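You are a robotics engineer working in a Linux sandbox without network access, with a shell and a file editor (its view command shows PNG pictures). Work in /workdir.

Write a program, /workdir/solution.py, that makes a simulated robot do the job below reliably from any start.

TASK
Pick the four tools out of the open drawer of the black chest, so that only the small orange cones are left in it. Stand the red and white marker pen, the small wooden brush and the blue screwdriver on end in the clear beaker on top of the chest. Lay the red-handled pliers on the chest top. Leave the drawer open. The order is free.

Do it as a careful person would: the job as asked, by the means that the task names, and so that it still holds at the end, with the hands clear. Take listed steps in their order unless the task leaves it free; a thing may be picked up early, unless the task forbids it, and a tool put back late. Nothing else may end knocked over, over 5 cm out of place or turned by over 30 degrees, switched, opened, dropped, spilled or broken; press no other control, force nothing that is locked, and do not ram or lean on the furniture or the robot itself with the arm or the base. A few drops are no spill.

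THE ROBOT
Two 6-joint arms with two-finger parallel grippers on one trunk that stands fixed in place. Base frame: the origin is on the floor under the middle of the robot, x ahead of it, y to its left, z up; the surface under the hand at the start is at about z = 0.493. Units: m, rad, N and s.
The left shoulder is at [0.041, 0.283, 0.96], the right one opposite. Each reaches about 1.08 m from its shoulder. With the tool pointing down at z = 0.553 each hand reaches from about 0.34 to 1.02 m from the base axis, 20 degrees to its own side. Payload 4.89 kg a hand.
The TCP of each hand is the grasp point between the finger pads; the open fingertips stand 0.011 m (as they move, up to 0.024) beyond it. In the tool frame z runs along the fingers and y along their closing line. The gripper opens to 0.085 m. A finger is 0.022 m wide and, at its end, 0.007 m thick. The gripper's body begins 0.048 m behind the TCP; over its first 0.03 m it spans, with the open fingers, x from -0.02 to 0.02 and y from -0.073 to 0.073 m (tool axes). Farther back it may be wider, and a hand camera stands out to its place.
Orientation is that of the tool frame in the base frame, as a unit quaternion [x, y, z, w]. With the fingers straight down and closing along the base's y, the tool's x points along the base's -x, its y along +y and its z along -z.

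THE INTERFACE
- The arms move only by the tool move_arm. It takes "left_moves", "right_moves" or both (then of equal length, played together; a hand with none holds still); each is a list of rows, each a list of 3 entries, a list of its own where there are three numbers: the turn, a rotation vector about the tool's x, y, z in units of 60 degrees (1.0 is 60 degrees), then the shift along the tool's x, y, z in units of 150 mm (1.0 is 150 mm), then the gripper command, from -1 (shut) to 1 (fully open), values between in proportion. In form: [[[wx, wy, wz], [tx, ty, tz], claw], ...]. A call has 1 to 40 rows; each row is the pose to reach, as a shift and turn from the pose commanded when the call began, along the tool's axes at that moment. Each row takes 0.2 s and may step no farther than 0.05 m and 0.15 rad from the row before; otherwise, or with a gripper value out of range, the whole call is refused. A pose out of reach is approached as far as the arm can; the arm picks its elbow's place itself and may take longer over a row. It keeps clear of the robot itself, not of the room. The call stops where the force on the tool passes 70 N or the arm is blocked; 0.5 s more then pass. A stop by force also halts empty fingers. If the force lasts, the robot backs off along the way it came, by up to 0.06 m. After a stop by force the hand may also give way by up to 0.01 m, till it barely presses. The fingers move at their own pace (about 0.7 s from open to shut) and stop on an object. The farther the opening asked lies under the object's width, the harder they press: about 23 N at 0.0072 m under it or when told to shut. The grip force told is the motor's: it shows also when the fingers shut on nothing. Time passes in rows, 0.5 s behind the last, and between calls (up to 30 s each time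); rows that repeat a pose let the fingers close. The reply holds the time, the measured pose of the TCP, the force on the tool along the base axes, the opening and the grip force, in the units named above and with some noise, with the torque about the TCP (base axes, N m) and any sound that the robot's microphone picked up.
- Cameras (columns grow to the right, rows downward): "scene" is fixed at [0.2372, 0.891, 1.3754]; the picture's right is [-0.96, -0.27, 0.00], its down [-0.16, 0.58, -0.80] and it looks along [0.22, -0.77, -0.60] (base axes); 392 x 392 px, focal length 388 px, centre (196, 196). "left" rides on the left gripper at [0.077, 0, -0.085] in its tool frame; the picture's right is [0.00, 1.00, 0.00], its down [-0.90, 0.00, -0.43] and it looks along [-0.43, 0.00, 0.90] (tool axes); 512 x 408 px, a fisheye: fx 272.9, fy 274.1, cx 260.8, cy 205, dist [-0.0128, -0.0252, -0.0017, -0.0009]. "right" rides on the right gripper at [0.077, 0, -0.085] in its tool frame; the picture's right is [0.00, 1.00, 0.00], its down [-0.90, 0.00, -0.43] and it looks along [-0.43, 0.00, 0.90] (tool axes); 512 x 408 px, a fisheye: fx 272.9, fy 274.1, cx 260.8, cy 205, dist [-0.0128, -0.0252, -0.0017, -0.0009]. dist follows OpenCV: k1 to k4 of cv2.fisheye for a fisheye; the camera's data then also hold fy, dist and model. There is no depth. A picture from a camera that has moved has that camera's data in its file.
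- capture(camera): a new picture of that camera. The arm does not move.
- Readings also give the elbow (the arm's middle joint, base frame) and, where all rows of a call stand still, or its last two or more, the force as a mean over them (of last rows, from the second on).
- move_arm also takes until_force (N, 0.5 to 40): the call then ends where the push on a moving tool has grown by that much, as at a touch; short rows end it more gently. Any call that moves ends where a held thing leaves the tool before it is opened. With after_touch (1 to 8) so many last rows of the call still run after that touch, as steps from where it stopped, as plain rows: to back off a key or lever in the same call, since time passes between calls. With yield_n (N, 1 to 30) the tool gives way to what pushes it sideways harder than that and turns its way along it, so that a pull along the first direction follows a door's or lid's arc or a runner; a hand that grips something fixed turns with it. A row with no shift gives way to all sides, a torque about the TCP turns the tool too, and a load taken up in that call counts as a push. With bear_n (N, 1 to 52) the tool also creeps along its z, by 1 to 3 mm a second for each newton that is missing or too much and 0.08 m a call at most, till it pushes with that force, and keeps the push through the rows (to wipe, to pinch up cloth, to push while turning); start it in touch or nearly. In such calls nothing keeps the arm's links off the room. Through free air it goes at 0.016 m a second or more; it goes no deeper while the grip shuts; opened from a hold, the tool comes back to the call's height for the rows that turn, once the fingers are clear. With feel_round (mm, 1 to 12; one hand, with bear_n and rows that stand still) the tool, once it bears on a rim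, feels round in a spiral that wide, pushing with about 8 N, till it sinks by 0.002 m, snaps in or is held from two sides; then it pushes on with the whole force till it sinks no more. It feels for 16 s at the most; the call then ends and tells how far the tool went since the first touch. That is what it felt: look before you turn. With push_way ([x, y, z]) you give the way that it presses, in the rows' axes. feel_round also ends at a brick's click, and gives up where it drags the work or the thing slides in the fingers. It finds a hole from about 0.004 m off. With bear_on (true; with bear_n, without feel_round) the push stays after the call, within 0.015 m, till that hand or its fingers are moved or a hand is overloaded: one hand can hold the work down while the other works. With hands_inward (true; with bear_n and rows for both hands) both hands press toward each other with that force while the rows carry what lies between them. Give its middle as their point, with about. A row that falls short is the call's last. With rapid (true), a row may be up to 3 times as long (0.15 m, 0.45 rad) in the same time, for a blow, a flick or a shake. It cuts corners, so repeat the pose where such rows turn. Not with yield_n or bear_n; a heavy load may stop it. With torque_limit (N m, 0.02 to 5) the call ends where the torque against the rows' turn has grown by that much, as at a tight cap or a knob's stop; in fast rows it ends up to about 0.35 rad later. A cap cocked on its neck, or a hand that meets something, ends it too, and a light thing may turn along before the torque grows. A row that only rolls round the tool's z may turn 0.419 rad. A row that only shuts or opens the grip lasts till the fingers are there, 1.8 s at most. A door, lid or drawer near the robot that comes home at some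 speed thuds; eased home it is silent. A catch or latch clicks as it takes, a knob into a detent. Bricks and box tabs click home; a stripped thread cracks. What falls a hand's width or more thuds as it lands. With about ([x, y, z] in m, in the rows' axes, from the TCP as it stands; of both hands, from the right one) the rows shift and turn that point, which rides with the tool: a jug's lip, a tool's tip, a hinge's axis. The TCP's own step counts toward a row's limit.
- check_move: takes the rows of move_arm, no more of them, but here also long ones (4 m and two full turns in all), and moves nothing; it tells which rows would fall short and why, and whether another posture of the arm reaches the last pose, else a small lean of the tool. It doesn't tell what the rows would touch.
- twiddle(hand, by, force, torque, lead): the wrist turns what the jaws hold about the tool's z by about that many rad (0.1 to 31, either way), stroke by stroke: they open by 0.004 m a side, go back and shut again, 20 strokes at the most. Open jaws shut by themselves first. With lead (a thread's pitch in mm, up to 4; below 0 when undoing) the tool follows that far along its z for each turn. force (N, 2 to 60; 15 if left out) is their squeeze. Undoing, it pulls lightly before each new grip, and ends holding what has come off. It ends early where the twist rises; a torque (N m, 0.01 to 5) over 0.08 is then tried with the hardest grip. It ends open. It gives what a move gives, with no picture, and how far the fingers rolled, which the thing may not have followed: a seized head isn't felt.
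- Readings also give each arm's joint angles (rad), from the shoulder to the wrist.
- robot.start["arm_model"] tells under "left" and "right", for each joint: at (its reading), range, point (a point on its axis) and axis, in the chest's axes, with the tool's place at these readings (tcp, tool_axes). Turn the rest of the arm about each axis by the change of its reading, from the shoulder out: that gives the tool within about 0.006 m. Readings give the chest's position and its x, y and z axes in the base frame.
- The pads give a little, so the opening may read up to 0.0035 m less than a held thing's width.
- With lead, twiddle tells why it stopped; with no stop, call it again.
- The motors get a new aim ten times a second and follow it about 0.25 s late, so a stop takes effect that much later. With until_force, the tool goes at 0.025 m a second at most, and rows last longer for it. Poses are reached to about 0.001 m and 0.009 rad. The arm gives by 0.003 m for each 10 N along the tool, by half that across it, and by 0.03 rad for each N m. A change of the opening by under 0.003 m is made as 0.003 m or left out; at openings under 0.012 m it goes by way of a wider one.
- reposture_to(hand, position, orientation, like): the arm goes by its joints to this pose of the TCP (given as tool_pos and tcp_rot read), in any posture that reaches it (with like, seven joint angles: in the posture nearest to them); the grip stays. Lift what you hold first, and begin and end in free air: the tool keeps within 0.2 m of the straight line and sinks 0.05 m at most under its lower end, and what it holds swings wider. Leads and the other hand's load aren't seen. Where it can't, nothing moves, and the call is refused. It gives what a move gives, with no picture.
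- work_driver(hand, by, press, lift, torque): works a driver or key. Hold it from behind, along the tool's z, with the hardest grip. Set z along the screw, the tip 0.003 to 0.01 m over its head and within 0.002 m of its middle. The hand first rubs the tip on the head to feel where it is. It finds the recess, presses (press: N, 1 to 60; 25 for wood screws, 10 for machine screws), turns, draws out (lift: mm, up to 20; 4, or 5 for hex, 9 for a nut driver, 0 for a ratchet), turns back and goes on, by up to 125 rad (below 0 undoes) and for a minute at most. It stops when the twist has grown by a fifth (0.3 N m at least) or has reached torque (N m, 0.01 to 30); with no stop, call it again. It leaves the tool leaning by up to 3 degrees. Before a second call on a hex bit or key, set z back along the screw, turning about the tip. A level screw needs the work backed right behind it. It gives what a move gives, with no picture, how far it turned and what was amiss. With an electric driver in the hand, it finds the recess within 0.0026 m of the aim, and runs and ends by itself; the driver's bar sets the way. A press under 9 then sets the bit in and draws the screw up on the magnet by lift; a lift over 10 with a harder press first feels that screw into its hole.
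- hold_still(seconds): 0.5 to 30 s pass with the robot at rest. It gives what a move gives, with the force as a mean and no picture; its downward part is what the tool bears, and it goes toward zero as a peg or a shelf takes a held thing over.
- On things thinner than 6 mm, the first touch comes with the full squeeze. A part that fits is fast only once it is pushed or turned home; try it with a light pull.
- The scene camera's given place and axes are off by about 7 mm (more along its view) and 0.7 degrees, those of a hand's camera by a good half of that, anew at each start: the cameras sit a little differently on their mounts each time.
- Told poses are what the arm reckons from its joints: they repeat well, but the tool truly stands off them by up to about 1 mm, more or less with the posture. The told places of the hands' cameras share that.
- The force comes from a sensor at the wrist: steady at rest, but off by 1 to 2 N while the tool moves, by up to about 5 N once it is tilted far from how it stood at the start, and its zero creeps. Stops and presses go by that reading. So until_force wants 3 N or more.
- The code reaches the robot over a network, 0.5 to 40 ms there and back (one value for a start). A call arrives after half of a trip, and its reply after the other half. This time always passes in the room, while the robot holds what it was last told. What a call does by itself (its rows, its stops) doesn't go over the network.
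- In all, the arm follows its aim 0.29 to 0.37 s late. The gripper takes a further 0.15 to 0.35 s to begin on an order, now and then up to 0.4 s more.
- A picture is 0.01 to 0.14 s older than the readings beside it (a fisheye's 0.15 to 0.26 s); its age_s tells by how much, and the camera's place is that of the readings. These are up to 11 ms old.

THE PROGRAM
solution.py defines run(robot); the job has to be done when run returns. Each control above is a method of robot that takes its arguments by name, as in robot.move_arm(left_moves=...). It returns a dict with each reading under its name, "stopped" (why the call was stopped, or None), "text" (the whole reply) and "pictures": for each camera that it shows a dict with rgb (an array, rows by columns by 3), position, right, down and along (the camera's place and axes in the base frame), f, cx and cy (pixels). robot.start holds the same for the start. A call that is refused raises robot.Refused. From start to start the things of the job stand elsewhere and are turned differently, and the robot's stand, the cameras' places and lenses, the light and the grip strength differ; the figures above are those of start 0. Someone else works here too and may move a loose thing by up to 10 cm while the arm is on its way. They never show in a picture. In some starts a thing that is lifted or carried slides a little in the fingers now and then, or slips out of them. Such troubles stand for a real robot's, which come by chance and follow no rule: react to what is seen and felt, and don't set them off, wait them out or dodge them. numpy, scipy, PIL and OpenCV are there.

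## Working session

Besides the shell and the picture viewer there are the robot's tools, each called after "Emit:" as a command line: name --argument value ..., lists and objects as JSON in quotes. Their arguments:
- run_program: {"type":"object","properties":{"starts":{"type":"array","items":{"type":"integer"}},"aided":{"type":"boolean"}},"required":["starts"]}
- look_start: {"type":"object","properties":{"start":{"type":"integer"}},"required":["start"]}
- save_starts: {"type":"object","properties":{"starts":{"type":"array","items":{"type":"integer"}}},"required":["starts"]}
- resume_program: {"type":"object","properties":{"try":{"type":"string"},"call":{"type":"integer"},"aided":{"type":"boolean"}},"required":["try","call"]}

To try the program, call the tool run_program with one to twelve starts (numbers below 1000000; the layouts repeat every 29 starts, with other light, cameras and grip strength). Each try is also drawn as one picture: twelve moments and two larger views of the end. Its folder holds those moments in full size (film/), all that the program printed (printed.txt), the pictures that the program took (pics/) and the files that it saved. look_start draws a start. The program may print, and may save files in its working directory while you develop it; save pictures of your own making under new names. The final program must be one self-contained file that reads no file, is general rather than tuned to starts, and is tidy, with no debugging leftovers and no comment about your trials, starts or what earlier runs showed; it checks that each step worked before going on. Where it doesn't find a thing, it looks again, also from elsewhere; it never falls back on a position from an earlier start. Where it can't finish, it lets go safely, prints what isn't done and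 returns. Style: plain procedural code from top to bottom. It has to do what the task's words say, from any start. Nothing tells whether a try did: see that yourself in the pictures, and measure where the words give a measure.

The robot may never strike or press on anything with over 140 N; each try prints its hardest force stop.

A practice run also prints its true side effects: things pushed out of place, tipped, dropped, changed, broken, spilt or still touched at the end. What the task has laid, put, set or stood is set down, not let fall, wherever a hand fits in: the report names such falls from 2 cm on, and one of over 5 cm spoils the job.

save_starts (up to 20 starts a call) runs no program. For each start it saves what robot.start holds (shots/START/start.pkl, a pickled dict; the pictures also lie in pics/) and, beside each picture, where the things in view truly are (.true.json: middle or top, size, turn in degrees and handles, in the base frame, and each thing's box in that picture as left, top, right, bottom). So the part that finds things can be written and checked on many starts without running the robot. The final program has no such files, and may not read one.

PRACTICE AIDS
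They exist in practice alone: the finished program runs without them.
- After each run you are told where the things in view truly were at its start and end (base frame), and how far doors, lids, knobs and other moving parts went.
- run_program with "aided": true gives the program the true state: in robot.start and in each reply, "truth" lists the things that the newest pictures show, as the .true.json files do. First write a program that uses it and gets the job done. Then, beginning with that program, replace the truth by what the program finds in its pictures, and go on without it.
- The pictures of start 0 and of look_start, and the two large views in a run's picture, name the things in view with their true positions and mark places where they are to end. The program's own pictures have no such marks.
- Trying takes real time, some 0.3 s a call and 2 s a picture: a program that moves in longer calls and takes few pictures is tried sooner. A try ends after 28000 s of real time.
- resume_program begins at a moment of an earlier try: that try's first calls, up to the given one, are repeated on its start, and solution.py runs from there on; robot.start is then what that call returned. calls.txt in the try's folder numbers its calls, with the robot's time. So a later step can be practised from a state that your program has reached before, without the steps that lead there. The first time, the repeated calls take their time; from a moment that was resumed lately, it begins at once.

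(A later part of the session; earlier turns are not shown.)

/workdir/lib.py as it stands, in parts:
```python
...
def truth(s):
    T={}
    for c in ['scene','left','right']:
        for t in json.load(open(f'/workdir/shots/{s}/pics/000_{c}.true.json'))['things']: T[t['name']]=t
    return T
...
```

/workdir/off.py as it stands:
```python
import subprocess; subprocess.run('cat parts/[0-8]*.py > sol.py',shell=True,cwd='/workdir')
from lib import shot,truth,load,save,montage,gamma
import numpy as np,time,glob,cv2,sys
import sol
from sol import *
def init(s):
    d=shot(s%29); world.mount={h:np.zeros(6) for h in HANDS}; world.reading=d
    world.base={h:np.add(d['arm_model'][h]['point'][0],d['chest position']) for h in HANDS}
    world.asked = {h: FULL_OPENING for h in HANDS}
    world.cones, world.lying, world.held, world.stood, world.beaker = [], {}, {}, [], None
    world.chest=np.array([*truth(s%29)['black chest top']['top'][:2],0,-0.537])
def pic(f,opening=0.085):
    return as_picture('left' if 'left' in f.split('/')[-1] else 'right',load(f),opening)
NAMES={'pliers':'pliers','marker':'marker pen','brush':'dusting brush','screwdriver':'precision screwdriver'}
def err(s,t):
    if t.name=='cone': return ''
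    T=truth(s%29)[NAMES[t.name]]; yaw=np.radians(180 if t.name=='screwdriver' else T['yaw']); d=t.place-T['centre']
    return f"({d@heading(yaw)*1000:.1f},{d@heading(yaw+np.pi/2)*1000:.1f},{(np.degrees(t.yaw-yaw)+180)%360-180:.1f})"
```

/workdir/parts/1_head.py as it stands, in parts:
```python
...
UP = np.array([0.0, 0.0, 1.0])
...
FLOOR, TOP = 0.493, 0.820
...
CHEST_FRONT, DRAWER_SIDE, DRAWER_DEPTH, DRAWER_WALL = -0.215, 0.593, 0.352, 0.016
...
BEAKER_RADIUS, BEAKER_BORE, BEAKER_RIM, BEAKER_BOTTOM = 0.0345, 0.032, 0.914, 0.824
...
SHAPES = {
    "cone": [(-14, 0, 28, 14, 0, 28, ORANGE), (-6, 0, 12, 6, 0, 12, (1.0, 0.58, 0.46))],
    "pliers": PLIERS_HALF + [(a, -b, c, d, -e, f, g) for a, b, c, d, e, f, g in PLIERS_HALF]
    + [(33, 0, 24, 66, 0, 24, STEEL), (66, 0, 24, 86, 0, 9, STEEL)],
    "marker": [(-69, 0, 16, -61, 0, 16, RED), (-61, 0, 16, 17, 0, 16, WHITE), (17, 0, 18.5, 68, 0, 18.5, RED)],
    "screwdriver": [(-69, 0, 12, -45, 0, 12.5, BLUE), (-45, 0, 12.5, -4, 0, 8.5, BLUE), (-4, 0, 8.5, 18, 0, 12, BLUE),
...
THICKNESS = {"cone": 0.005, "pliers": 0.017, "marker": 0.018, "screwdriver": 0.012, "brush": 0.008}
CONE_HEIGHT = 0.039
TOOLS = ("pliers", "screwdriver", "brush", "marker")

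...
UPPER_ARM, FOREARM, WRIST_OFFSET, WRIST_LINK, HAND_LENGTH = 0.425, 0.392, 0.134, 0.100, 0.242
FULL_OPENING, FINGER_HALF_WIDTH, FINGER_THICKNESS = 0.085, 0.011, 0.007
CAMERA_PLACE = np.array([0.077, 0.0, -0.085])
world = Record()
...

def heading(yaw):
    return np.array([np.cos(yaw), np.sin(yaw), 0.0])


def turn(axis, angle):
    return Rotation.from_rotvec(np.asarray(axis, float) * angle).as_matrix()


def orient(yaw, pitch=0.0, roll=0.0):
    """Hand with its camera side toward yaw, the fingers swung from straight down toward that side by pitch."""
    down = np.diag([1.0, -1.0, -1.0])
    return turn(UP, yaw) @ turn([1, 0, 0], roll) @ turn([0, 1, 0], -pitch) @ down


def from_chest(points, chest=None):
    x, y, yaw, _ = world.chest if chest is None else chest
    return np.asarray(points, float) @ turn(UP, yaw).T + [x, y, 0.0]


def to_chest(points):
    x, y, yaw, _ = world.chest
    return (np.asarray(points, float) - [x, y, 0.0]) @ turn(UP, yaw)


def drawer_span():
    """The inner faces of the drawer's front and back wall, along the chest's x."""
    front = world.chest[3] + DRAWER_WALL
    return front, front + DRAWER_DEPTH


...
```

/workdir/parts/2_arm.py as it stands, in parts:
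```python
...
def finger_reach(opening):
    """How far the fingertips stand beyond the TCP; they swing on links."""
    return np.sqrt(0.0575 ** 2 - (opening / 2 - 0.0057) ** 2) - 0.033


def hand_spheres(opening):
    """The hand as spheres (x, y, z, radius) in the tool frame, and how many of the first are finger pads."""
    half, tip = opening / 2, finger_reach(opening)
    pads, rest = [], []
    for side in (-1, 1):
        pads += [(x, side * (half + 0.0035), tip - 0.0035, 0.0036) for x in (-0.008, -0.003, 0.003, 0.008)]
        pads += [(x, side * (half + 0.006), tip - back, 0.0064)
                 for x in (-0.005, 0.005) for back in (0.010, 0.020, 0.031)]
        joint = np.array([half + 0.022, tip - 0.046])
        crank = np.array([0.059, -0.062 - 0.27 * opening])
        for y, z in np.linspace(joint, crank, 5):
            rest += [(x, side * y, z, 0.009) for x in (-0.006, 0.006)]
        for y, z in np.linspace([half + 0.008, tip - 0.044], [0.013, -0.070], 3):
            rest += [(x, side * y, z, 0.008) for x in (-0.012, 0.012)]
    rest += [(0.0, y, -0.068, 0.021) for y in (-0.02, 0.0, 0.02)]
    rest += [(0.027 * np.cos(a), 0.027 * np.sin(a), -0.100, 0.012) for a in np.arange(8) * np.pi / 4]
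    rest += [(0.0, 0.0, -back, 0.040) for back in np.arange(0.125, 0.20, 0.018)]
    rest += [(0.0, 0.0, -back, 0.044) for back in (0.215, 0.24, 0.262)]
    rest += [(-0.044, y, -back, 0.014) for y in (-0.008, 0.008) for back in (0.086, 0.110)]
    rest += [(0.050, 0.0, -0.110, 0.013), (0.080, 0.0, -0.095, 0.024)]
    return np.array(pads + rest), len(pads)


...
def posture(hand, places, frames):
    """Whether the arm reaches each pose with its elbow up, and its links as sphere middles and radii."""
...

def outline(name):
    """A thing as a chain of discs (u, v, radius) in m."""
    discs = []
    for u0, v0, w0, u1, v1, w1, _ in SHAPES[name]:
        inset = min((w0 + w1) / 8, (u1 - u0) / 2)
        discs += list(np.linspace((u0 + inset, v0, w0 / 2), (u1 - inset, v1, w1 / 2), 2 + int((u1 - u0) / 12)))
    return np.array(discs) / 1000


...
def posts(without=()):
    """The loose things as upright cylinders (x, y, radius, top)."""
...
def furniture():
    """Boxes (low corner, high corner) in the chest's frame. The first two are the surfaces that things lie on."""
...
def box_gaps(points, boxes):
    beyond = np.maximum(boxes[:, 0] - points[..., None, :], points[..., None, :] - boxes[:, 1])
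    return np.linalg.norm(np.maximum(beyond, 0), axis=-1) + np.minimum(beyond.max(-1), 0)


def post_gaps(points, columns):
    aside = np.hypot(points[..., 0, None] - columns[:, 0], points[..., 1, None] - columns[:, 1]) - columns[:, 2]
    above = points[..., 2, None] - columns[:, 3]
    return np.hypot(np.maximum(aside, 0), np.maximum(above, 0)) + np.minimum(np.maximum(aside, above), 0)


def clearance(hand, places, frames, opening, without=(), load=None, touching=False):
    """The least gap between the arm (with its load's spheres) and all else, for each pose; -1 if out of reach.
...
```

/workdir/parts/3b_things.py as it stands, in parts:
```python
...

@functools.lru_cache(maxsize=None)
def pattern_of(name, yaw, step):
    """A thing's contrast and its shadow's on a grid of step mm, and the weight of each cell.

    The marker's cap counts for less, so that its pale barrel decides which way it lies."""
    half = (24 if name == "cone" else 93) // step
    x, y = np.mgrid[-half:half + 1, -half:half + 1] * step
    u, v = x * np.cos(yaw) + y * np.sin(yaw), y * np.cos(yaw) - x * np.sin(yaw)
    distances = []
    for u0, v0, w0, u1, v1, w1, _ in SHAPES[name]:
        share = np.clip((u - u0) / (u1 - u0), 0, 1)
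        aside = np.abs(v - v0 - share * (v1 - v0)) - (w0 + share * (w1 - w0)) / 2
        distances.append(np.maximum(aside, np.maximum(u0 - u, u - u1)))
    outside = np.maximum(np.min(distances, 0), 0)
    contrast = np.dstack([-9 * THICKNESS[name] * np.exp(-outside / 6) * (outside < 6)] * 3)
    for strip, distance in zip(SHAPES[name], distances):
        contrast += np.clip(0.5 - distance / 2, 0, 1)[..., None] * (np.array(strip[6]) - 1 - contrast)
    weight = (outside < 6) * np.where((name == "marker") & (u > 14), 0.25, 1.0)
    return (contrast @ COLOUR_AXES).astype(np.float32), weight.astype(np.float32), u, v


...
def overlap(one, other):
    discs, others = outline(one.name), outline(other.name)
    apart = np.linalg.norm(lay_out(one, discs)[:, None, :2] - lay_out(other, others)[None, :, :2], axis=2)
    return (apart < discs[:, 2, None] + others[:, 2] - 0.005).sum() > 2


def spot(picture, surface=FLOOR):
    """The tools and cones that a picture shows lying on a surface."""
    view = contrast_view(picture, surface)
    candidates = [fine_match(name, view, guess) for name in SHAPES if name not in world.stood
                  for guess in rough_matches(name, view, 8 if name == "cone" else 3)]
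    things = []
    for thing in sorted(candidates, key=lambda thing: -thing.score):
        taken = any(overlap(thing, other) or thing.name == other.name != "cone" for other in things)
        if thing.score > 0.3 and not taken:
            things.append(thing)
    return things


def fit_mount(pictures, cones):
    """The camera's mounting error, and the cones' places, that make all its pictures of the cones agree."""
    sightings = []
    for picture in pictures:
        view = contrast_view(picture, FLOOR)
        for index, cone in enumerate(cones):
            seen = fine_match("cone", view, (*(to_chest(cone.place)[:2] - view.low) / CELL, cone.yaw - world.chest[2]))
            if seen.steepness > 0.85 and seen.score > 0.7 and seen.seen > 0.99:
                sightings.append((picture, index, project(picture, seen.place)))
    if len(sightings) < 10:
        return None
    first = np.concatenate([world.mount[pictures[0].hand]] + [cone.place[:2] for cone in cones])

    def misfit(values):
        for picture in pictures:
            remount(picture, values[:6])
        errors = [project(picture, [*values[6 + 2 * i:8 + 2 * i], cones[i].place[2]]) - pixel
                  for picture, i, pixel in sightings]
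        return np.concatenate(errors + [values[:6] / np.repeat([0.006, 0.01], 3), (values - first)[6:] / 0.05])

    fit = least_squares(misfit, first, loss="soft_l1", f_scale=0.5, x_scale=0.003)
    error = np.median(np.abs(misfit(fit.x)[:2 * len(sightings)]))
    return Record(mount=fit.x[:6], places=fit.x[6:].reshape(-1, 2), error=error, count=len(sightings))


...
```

```bash
cd /workdir; python3 - <<'E'
s=open('parts/3b_things.py').read()
s=s.replace('''np.where((name == "marker") & (u > 14), 0.25, 1.0)''','''(np.interp(u, (-58, -54, 12, 16), (1.5, 1, 1, 0.25)) if name == "marker" else 1)''')
a=s.index('    things = []'); b=s.index('def fit_mount')
s=s[:a]+'''    things = []
    for thing in sorted(candidates, key=lambda thing: 0.15 * (thing.name == "cone") - thing.score):
        taken = any(overlap(thing, other) or thing.name == other.name != "cone" for other in things)
        on_cone = thing.name != "cone" and any(overlap(thing, cone) for cone in world.cones)
        if thing.score > (0.8 if thing.name == "cone" else 0.68) and thing.seen > 0.7 and not (taken or on_cone):
            things.append(thing)
    return things


'''+s[b:]
open('parts/3b_things.py','w').write(s)
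s=open('parts/2_arm.py').read()
open('parts/2_arm.py','w').write(s)
s=open('parts/1_head.py').read()
a=s.index('def heading'); b=s.index('def from_chest')
s=s[:a]+'''def heading(yaw):
    return np.stack([np.cos(yaw), np.sin(yaw), np.zeros_like(yaw)], -1)


def turn(axis, angle):
    return Rotation.from_rotvec(np.asarray(axis, float) * angle).as_matrix()


def orient(yaw, pitch=0.0):
    """Hand with its camera side toward yaw, the fingers swung from straight down toward that side by pitch."""
    side = heading(np.asarray(yaw, float))
    x, z = side * np.cos(pitch) + UP * np.sin(pitch), side * np.sin(pitch) - UP * np.cos(pitch)
    return np.stack([x, np.cross(z, x), z], -1)


'''+s[b:]
s=s.replace('''TOOLS = (''','''# Where to take each tool (u in m): anywhere that carries it, and near the end that stays up in the beaker.
CARRY_SPOTS = {"pliers": (0.005, -0.015), "marker": (0.0, -0.025, -0.05, 0.04, 0.055),
               "screwdriver": (0.02, -0.03, 0.04, -0.048), "brush": (0.005, -0.018, 0.034, -0.04)}
STAND_SPOTS = {"marker": (-0.052,), "screwdriver": (-0.048,), "brush": (0.038,)}
TOOLS = (''')
open('parts/1_head.py','w').write(s)
E
cat > parts/5_plan.py <<'E'
# ---------------------------------------------------------------- planning

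def width_at(name, spot):
    discs = outline(name)
    near = discs[np.abs(discs[:, 0] - spot) < 0.011]
    return 2 * (np.abs(near[:, 1]) + near[:, 2]).max()


def make_grip(hand, name, spot, facing, pitch, spare):
    """A pinch across a lying tool, with the fingertips just off the surface.

    The camera's side of the hand looks along facing * u. The record holds the tool's place in the hand."""
    width, pitch = width_at(name, spot), np.radians(pitch)
    along, up = np.array([np.cos(pitch), 0, np.sin(pitch)]), np.array([np.sin(pitch), 0, -np.cos(pitch)])
    corner = np.array([-FINGER_HALF_WIDTH * np.sign(pitch), 0.0, finger_reach(width)])
    line = corner + (THICKNESS[name] / 2 - FINGER_GAP) * up + np.outer(np.arange(-0.03, 0.03, 0.0005), along)
    contact = line[(np.abs(line[:, 0]) < FINGER_HALF_WIDTH) & (line[:, 2] < corner[2])].mean(0)
    grip = Record(hand=hand, name=name, spot=spot, facing=facing, pitch=pitch, width=width, along=along,
                  opening=min(width + spare, FULL_OPENING), contact=contact, middle=contact - facing * spot * along)
    return shape_load(grip)


def shape_load(grip):
    """Add the held tool's spheres and its far end, in the tool frame."""
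    discs = outline(grip.name)
    middles = grip.middle + np.outer(grip.facing * discs[:, 0], grip.along) + np.outer(discs[:, 1], [0, 1, 0])
    grip.spheres = np.column_stack([middles, np.minimum(discs[:, 2], THICKNESS[grip.name] / 2)])
    grip.foot = grip.middle + max(grip.facing * strip[i] for strip in SHAPES[grip.name] for i in (0, 3)) / 1000 * grip.along
    return grip


def grip_pose(grip, places, yaws):
    """The TCP's poses for this grip on a tool that lies at these places."""
    frames = orient(np.asarray(yaws) + (np.pi if grip.facing < 0 else 0.0), grip.pitch)
    return places - frames @ grip.middle, frames


def hover(places, frames):
    return places + 0.03 * UP - 0.06 * frames[..., 2]


def grip_room(grip, places, yaws, enough=0.0):
    """The least clearance of the hand on its way in to this grip, for each place of the tool."""
    places, frames = grip_pose(grip, np.reshape(places, (-1, 3)), np.reshape(yaws, -1))
    room = clearance(grip.hand, places, frames, grip.opening, without=(grip.name,), touching=True)
    for share in (1.0, 0.6, 0.3):
        left = room > enough
        if left.any():
            on_way = places[left] + share * (hover(places[left], frames[left]) - places[left])
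            room[left] = np.minimum(room[left], clearance(grip.hand, on_way, frames[left], grip.opening,
                                                          without=(grip.name,)))
    return room


def carrying_grips(name):
    return [make_grip(hand, name, spot, facing, pitch, spare)
            for spare in (0.022, 0.012) for pitch in (0, 15, -15, 30, -30, 45, -45) for spot in CARRY_SPOTS[name]
            for hand in HANDS for facing in (1, -1)]


def standing_grips(name):
    """Slanted grips near one end, so that a turn of the hand by less than a right angle stands the tool up."""
    return [make_grip(hand, name, spot, -np.sign(spot), pitch, 0.022)
            for hand in HANDS for pitch in (45, 35, 25) for spot in STAND_SPOTS[name]]


def usable(grips, thing):
    """Those of the grips that have room at a lying tool: the roomy ones first, else in the order given."""
    rooms = [grip_room(grip, thing.place, thing.yaw)[0] for grip in grips]
    order = sorted(range(len(grips)), key=lambda i: -min(int(rooms[i] / 0.004), 3))
    return [grips[i] for i in order if rooms[i] > 0.003]


def free_places(name, surface):
    """Places and yaws at which a tool can lie well clear of everything."""
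    front, back = drawer_span()
    low, high = ((front, -DRAWER_SIDE), (back, DRAWER_SIDE)) if surface == FLOOR else ((-0.22, -0.64), (0.2, 0.64))
    grid = np.array(list(itertools.product(np.arange(low[0] + 0.06, high[0] - 0.05, 0.02),
                                           np.arange(low[1] + 0.08, high[1] - 0.07, 0.03),
                                           np.radians(np.arange(0, 360, 15)))))
    places = from_chest(np.column_stack([grid[:, :2], np.full(len(grid), surface + THICKNESS[name] / 2)]))
    yaws = grid[:, 2] + world.chest[2]
    discs = outline(name)[::2]
    points = (places[:, None] + discs[:, :1] * heading(yaws)[:, None] + discs[:, 1:2] * heading(yaws + np.pi / 2)[:, None])
    local = to_chest(points)
    free = ((local[..., :2] > np.add(low, 0.04)) & (local[..., :2] < np.subtract(high, 0.04))).all((1, 2))
    free[free] = (post_gaps(points[free], posts(without=(name,))).min((1, 2)) > 0.04) \
        & (box_gaps(local[free], furniture()[2:]).min((1, 2)) > (0.04 if surface == FLOOR else 0.018))
    if surface == TOP:
        free &= np.linalg.norm(places[:, :2] - world.beaker[:2], axis=1) > 0.22
    return places[free], yaws[free]


def plan_lay(grip, thing, surface, next_grips=()):
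    """The nearest free place to lay a tool with this grip, such that one of the next grips has room there."""
    places, yaws = free_places(thing.name, surface)
    swing = np.abs((yaws - thing.yaw + np.pi) % (2 * np.pi) - np.pi)
    order = np.argsort(np.linalg.norm(places - thing.place, axis=1) + 0.03 * swing)
    places, yaws = places[order], yaws[order]
    for following in next_grips or [None]:
        fit = posture(grip.hand, *grip_pose(grip, places, yaws))[0]
        if following:
            fit &= posture(following.hand, *grip_pose(following, places, yaws))[0]
        for chunk in np.array_split(np.flatnonzero(fit), 1 + fit.sum() // 100):
            if following and len(chunk):
                chunk = chunk[np.minimum.reduce([grip_room(following, places[chunk] + shift, yaws[chunk], 0.015)
                                                 for shift in 0.012 * heading(np.arange(3) * 2.1)]) > 0.015]
            if len(chunk):
                chunk = chunk[grip_room(grip, places[chunk], yaws[chunk], 0.015) > 0.015]
            if len(chunk):
                return grip_pose(grip, places[chunk[0]], yaws[chunk[0]])
    return None


def standing_pose(grip, bearing, foot, lean):
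    """The TCP's pose with the held tool's far end at foot and its top leaning by the level vector lean (rad)."""
    slant = np.arctan2(grip.along[2], grip.along[0])
    frame = turn(np.cross(UP, lean), 1.0) @ orient(bearing + np.pi, slant - np.pi / 2)
    return foot - frame @ grip.foot, frame


def plan_stand(grip, refused=()):
    """How to stand a held tool in the beaker, leaning on the rim apart from the others; or None.

    The plan's poses: for a look at the beaker, over its mouth, in its mouth, and standing."""
    centre = world.beaker * [1, 1, 0]
    radius = THICKNESS[grip.name] / 2
    rim = world.beaker + (BEAKER_BORE + 0.002) * heading(np.linspace(0, 2 * np.pi, 48))
    taken = [side for _, side in world.stood]
    others = [centre + heading(side) * (BEAKER_BORE + 0.1 * (z - 0.94)) + z * UP
              for side in taken for z in (0.92, 0.93, 0.94, 0.95, 0.958)]
    obstacles = np.vstack([rim] + others)
    sizes = np.where(np.arange(len(obstacles)) < len(rim), 0.002, 0.008)
    hand_parts, _ = hand_spheres(grip.width + RELEASE)
    out = centre - world.base[grip.hand]
    plans = []
    for bearing in np.arctan2(out[1], out[0]) + np.radians([0, 15, -15, 30, -30, 45, -45, 60, -60]):
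        for side in bearing + np.radians(np.arange(0, 360, 30)):
            foot = centre + 0.008 * heading(side)
            lean = heading(side) * (BEAKER_BORE - radius - 0.008 - 0.004) / (BEAKER_RIM - BEAKER_BOTTOM)
            mouth = centre + 0.011 * heading(side) * bool(taken)
            poses = [standing_pose(grip, bearing, mouth + (BEAKER_RIM + 0.055) * UP - 0.11 * heading(bearing), 0 * UP),
                     standing_pose(grip, bearing, mouth + (BEAKER_RIM + 0.025) * UP, 0 * UP),
                     standing_pose(grip, bearing, mouth + (BEAKER_RIM - 0.03) * UP, 0 * UP),
                     standing_pose(grip, bearing, foot + BEAKER_BOTTOM * UP, lean)]
            parts = poses[-1][0] + hand_parts[:, :3] @ poses[-1][1].T
            near = (np.linalg.norm(parts[:, None] - obstacles, axis=2) - hand_parts[:, 3:] - sizes).min()
            apart = min([abs((side - other + np.pi) % (2 * np.pi) - np.pi) for other in [*taken, *refused]], default=0)
            plans.append(Record(poses=poses, side=side, bearing=bearing, near=near, apart=apart))
    places, frames = [np.array([pose[i] for plan in plans for pose in plan.poses]) for i in (0, 1)]
    rooms = clearance(grip.hand, places, frames, grip.width + RELEASE, without=("beaker",)).reshape(len(plans), -1).min(1)
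    for plan, room in zip(plans, rooms):
        far_side = abs(abs((plan.side - plan.bearing + np.pi) % (2 * np.pi) - np.pi) - 1.0) if not taken else 0
        plan.worth = min(room, 0.03) + 2 * min(plan.near, 0.006) + 0.012 * min(plan.apart, 2.1) - 0.004 * far_side \
            if room > 0.008 else -1
    best = max(plans, key=lambda plan: round(plan.worth, 3))
    return best if best.worth > -1 else None


E
python3 - <<'E'
s=open('/workdir/parts/1_head.py').read()
s=s.replace("FULL_OPENING, FINGER_HALF_WIDTH, FINGER_THICKNESS = 0.085, 0.011, 0.007","FULL_OPENING, FINGER_HALF_WIDTH = 0.085, 0.011\nFINGER_GAP, RELEASE = 0.0006, 0.010")
open('/workdir/parts/1_head.py','w').write(s)
s=open('/workdir/parts/2_arm.py').read()
s=s.replace("def outline(name):","@functools.lru_cache(maxsize=None)\ndef outline(name):").replace("def hand_spheres(opening):","@functools.lru_cache(maxsize=256)\ndef hand_spheres(opening):")
open('/workdir/parts/2_arm.py','w').write(s)
E
cat >> off.py <<'E'
def true_world(s):
    init(s); T=truth(s%29)
    world.cones=[Record(name='cone',place=from_chest([x,y,FLOOR+0.0025]),yaw=0.) for x in (-0.446,-0.376) for y in (-0.32,-0.26,-0.2)]
    for n,full in NAMES.items():
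        yaw=np.radians(180 if n=='screwdriver' else T[full]['yaw']); c=np.array(T[full]['centre'])
        if n=='pliers': c=c+0.008*heading(yaw+np.pi/2)
        c[2]=FLOOR+THICKNESS[n]/2
        world.lying[n]=Record(name=n,place=c,yaw=yaw,surface=FLOOR)
    world.beaker=np.array([*T['lab beaker']['centre'][:2],BEAKER_RIM])
    world.reading=dict(world.reading)
    for h in HANDS: world.reading[h+'_tool_pos']=[0.46,world.base[h][1]*1.15,1.16]
def gs(g): return f'{g.hand[0]}{np.degrees(g.pitch):.0f}'
E
cat > t5.py <<'E'
from off import *
for s in range(29):
    true_world(s); out=[]; t0=time.time()
    for n in TOOLS:
        th=world.lying[n]
        cg=usable(carrying_grips(n),th)
        if n=='pliers':
            g=next((g for g in cg if plan_lay(g,th,TOP)),None)
            out.append(f'pl:{gs(g)}' if g else f'pl:{"NOLAY" if cg else "DRAG"}')
        else:
            pl=[(g,plan_stand(g)) for g in standing_grips(n)]; sg=[g for g,p in pl if p]
            if n=='brush': out.append('['+','.join(gs(g) for g in sg)+']')
            p=next((p for g,p in pl if p),None)
            d=usable(sg,th)
            if d: o='direct '+gs(d[0])
            elif cg:
                g=next((g for g in cg[:6] if plan_lay(g,th,FLOOR,sg)),None); o='via '+gs(g) if g else 'NOLAY'
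            else: o='DRAG'
            out.append(f'{n[:2]}:{o}'+(f'({np.degrees(p.side-p.bearing):.0f},{p.near*1000:.0f})' if p else ''))
            if p: world.stood.append((n,p.side))
        del world.lying[n]
    print(s,*out,round(time.time()-t0))
E
python3 t5.py
```

```text
0 pl:r-30 sc:via r0(60,8) [r45,r35,r25,l45,l35,l25] br:via l0(240,2) ma:direct r25(150,8) 14
1 pl:r45 sc:via r0(60,8) [r45,r35,r25] br:direct r35(240,2) ma:via l0(150,8) 9
2 pl:l45 sc:via l0(90,9) [r45,r35,r25] br:direct r25(210,-3) ma:via r0(330,4) 13
3 pl:r15 sc:via l0(60,8) [r45,r35,r25] br:NOLAY(240,2) ma:via r0(150,8) 54
4 pl:r-30 sc:via r0(60,8) [r45,r35,r25,l45,l35,l25] br:direct r25(240,2) ma:via r15(150,8) 24
5 pl:DRAG sc:via l0(60,8) [r45,r35,r25,l45,l35,l25] br:direct r45(240,2) ma:direct l45(150,8) 14
6 pl:DRAG sc:via l0(60,8) [r45,r35,r25,l45,l35,l25] br:DRAG(240,2) ma:via r0(150,8) 13
7 pl:DRAG sc:via r0(60,8) [r45,r35,r25,l45,l35,l25] br:direct l45(240,2) ma:via r15(150,8) 20
8 pl:r30 sc:via l0(60,9) [r45,r35,r25,l35,l25] br:via r0(240,2) ma:DRAG(150,8) 19
9 pl:l15 sc:via r0(60,8) [r45,r35,r25,l45,l35,l25] br:via l0(240,2) ma:DRAG(150,8) 18
10 pl:l15 sc:via r0(60,8) [r45,r35,r25] br:via r0(240,2) ma:via l45(150,8) 15
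11 pl:r45 sc:via l0(60,8) [r45,r35,r25,l45,l35,l25] br:DRAG(240,2) ma:via r0(150,8) 11
12 pl:r0 sc:via r0(60,8) [r45,r35,r25,l45,l35,l25] br:via r-30(240,2) ma:direct l25(150,8) 12
13 pl:l0 sc:via l0(60,8) [r45,r35,r25,l45,l35,l25] br:via l-15(240,2) ma:via l0(150,8) 15
14 pl:DRAG sc:via l0(60,8) [r45,r35,r25] br:via r0(240,2) ma:via r0(150,8) 8
15 pl:l0 sc:via r0(60,8) [r45,r35,r25,l45,l35,l25] br:DRAG(240,2) ma:via r0(150,8) 13
16 pl:DRAG sc:via r0(60,8) [r45,r35,r25,l45,l35,l25] br:direct r45(240,2) ma:via r0(150,8) 8
17 pl:DRAG sc:via l0(90,9) [r45,r35,r25,l45,l35,l25] br:via r-30(240,2) ma:direct r25(150,8) 8
18 pl:r-30 sc:via l0(60,8) [r45,r35,r25,l35,l25] br:via r0(240,2) ma:via r0(150,8) 12
19 pl:DRAG sc:via l0(60,8) [r45,r35,r25] br:via r-30(240,2) ma:via r0(150,8) 8
20 pl:DRAG sc:via r0(60,8) [r45,r35,r25,l45,l35,l25] br:via l15(240,2) ma:via l0(150,8) 8
21 pl:l-15 sc:via r0(60,8) [r45,r35,r25,l45,l35,l25] br:via l0(240,2) ma:via r0(150,8) 16
22 pl:l45 sc:via l0(60,8) [r45,r35,r25] br:direct r25(240,2) ma:direct r25(150,8) 9
23 pl:DRAG sc:via l0(60,8) [r45,r35,r25] br:via r0(240,2) ma:DRAG(180,7) 7
24 pl:DRAG sc:via r0(60,8) [r45,r35,r25,l35,l25] br:via l-30(240,2) ma:via r0(150,8) 9
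25 pl:l-30 sc:via r0(60,8) [r45,r35,r25,l35,l25] br:DRAG(240,2) ma:via r0(180,7) 19
26 pl:r45 sc:via l0(60,8) [r45,r35,r25] br:via r-15(240,2) ma:via l0(150,8) 18
27 pl:r0 sc:via l0(90,9) [r45,r35,r25,l45,l35,l25] br:via r0(240,2) ma:DRAG(150,5) 22
28 pl:r30 sc:via l0(60,8) [r45,r35,r25,l45,l35,l25] br:via l0(240,2) ma:via l15(150,8) 13
```

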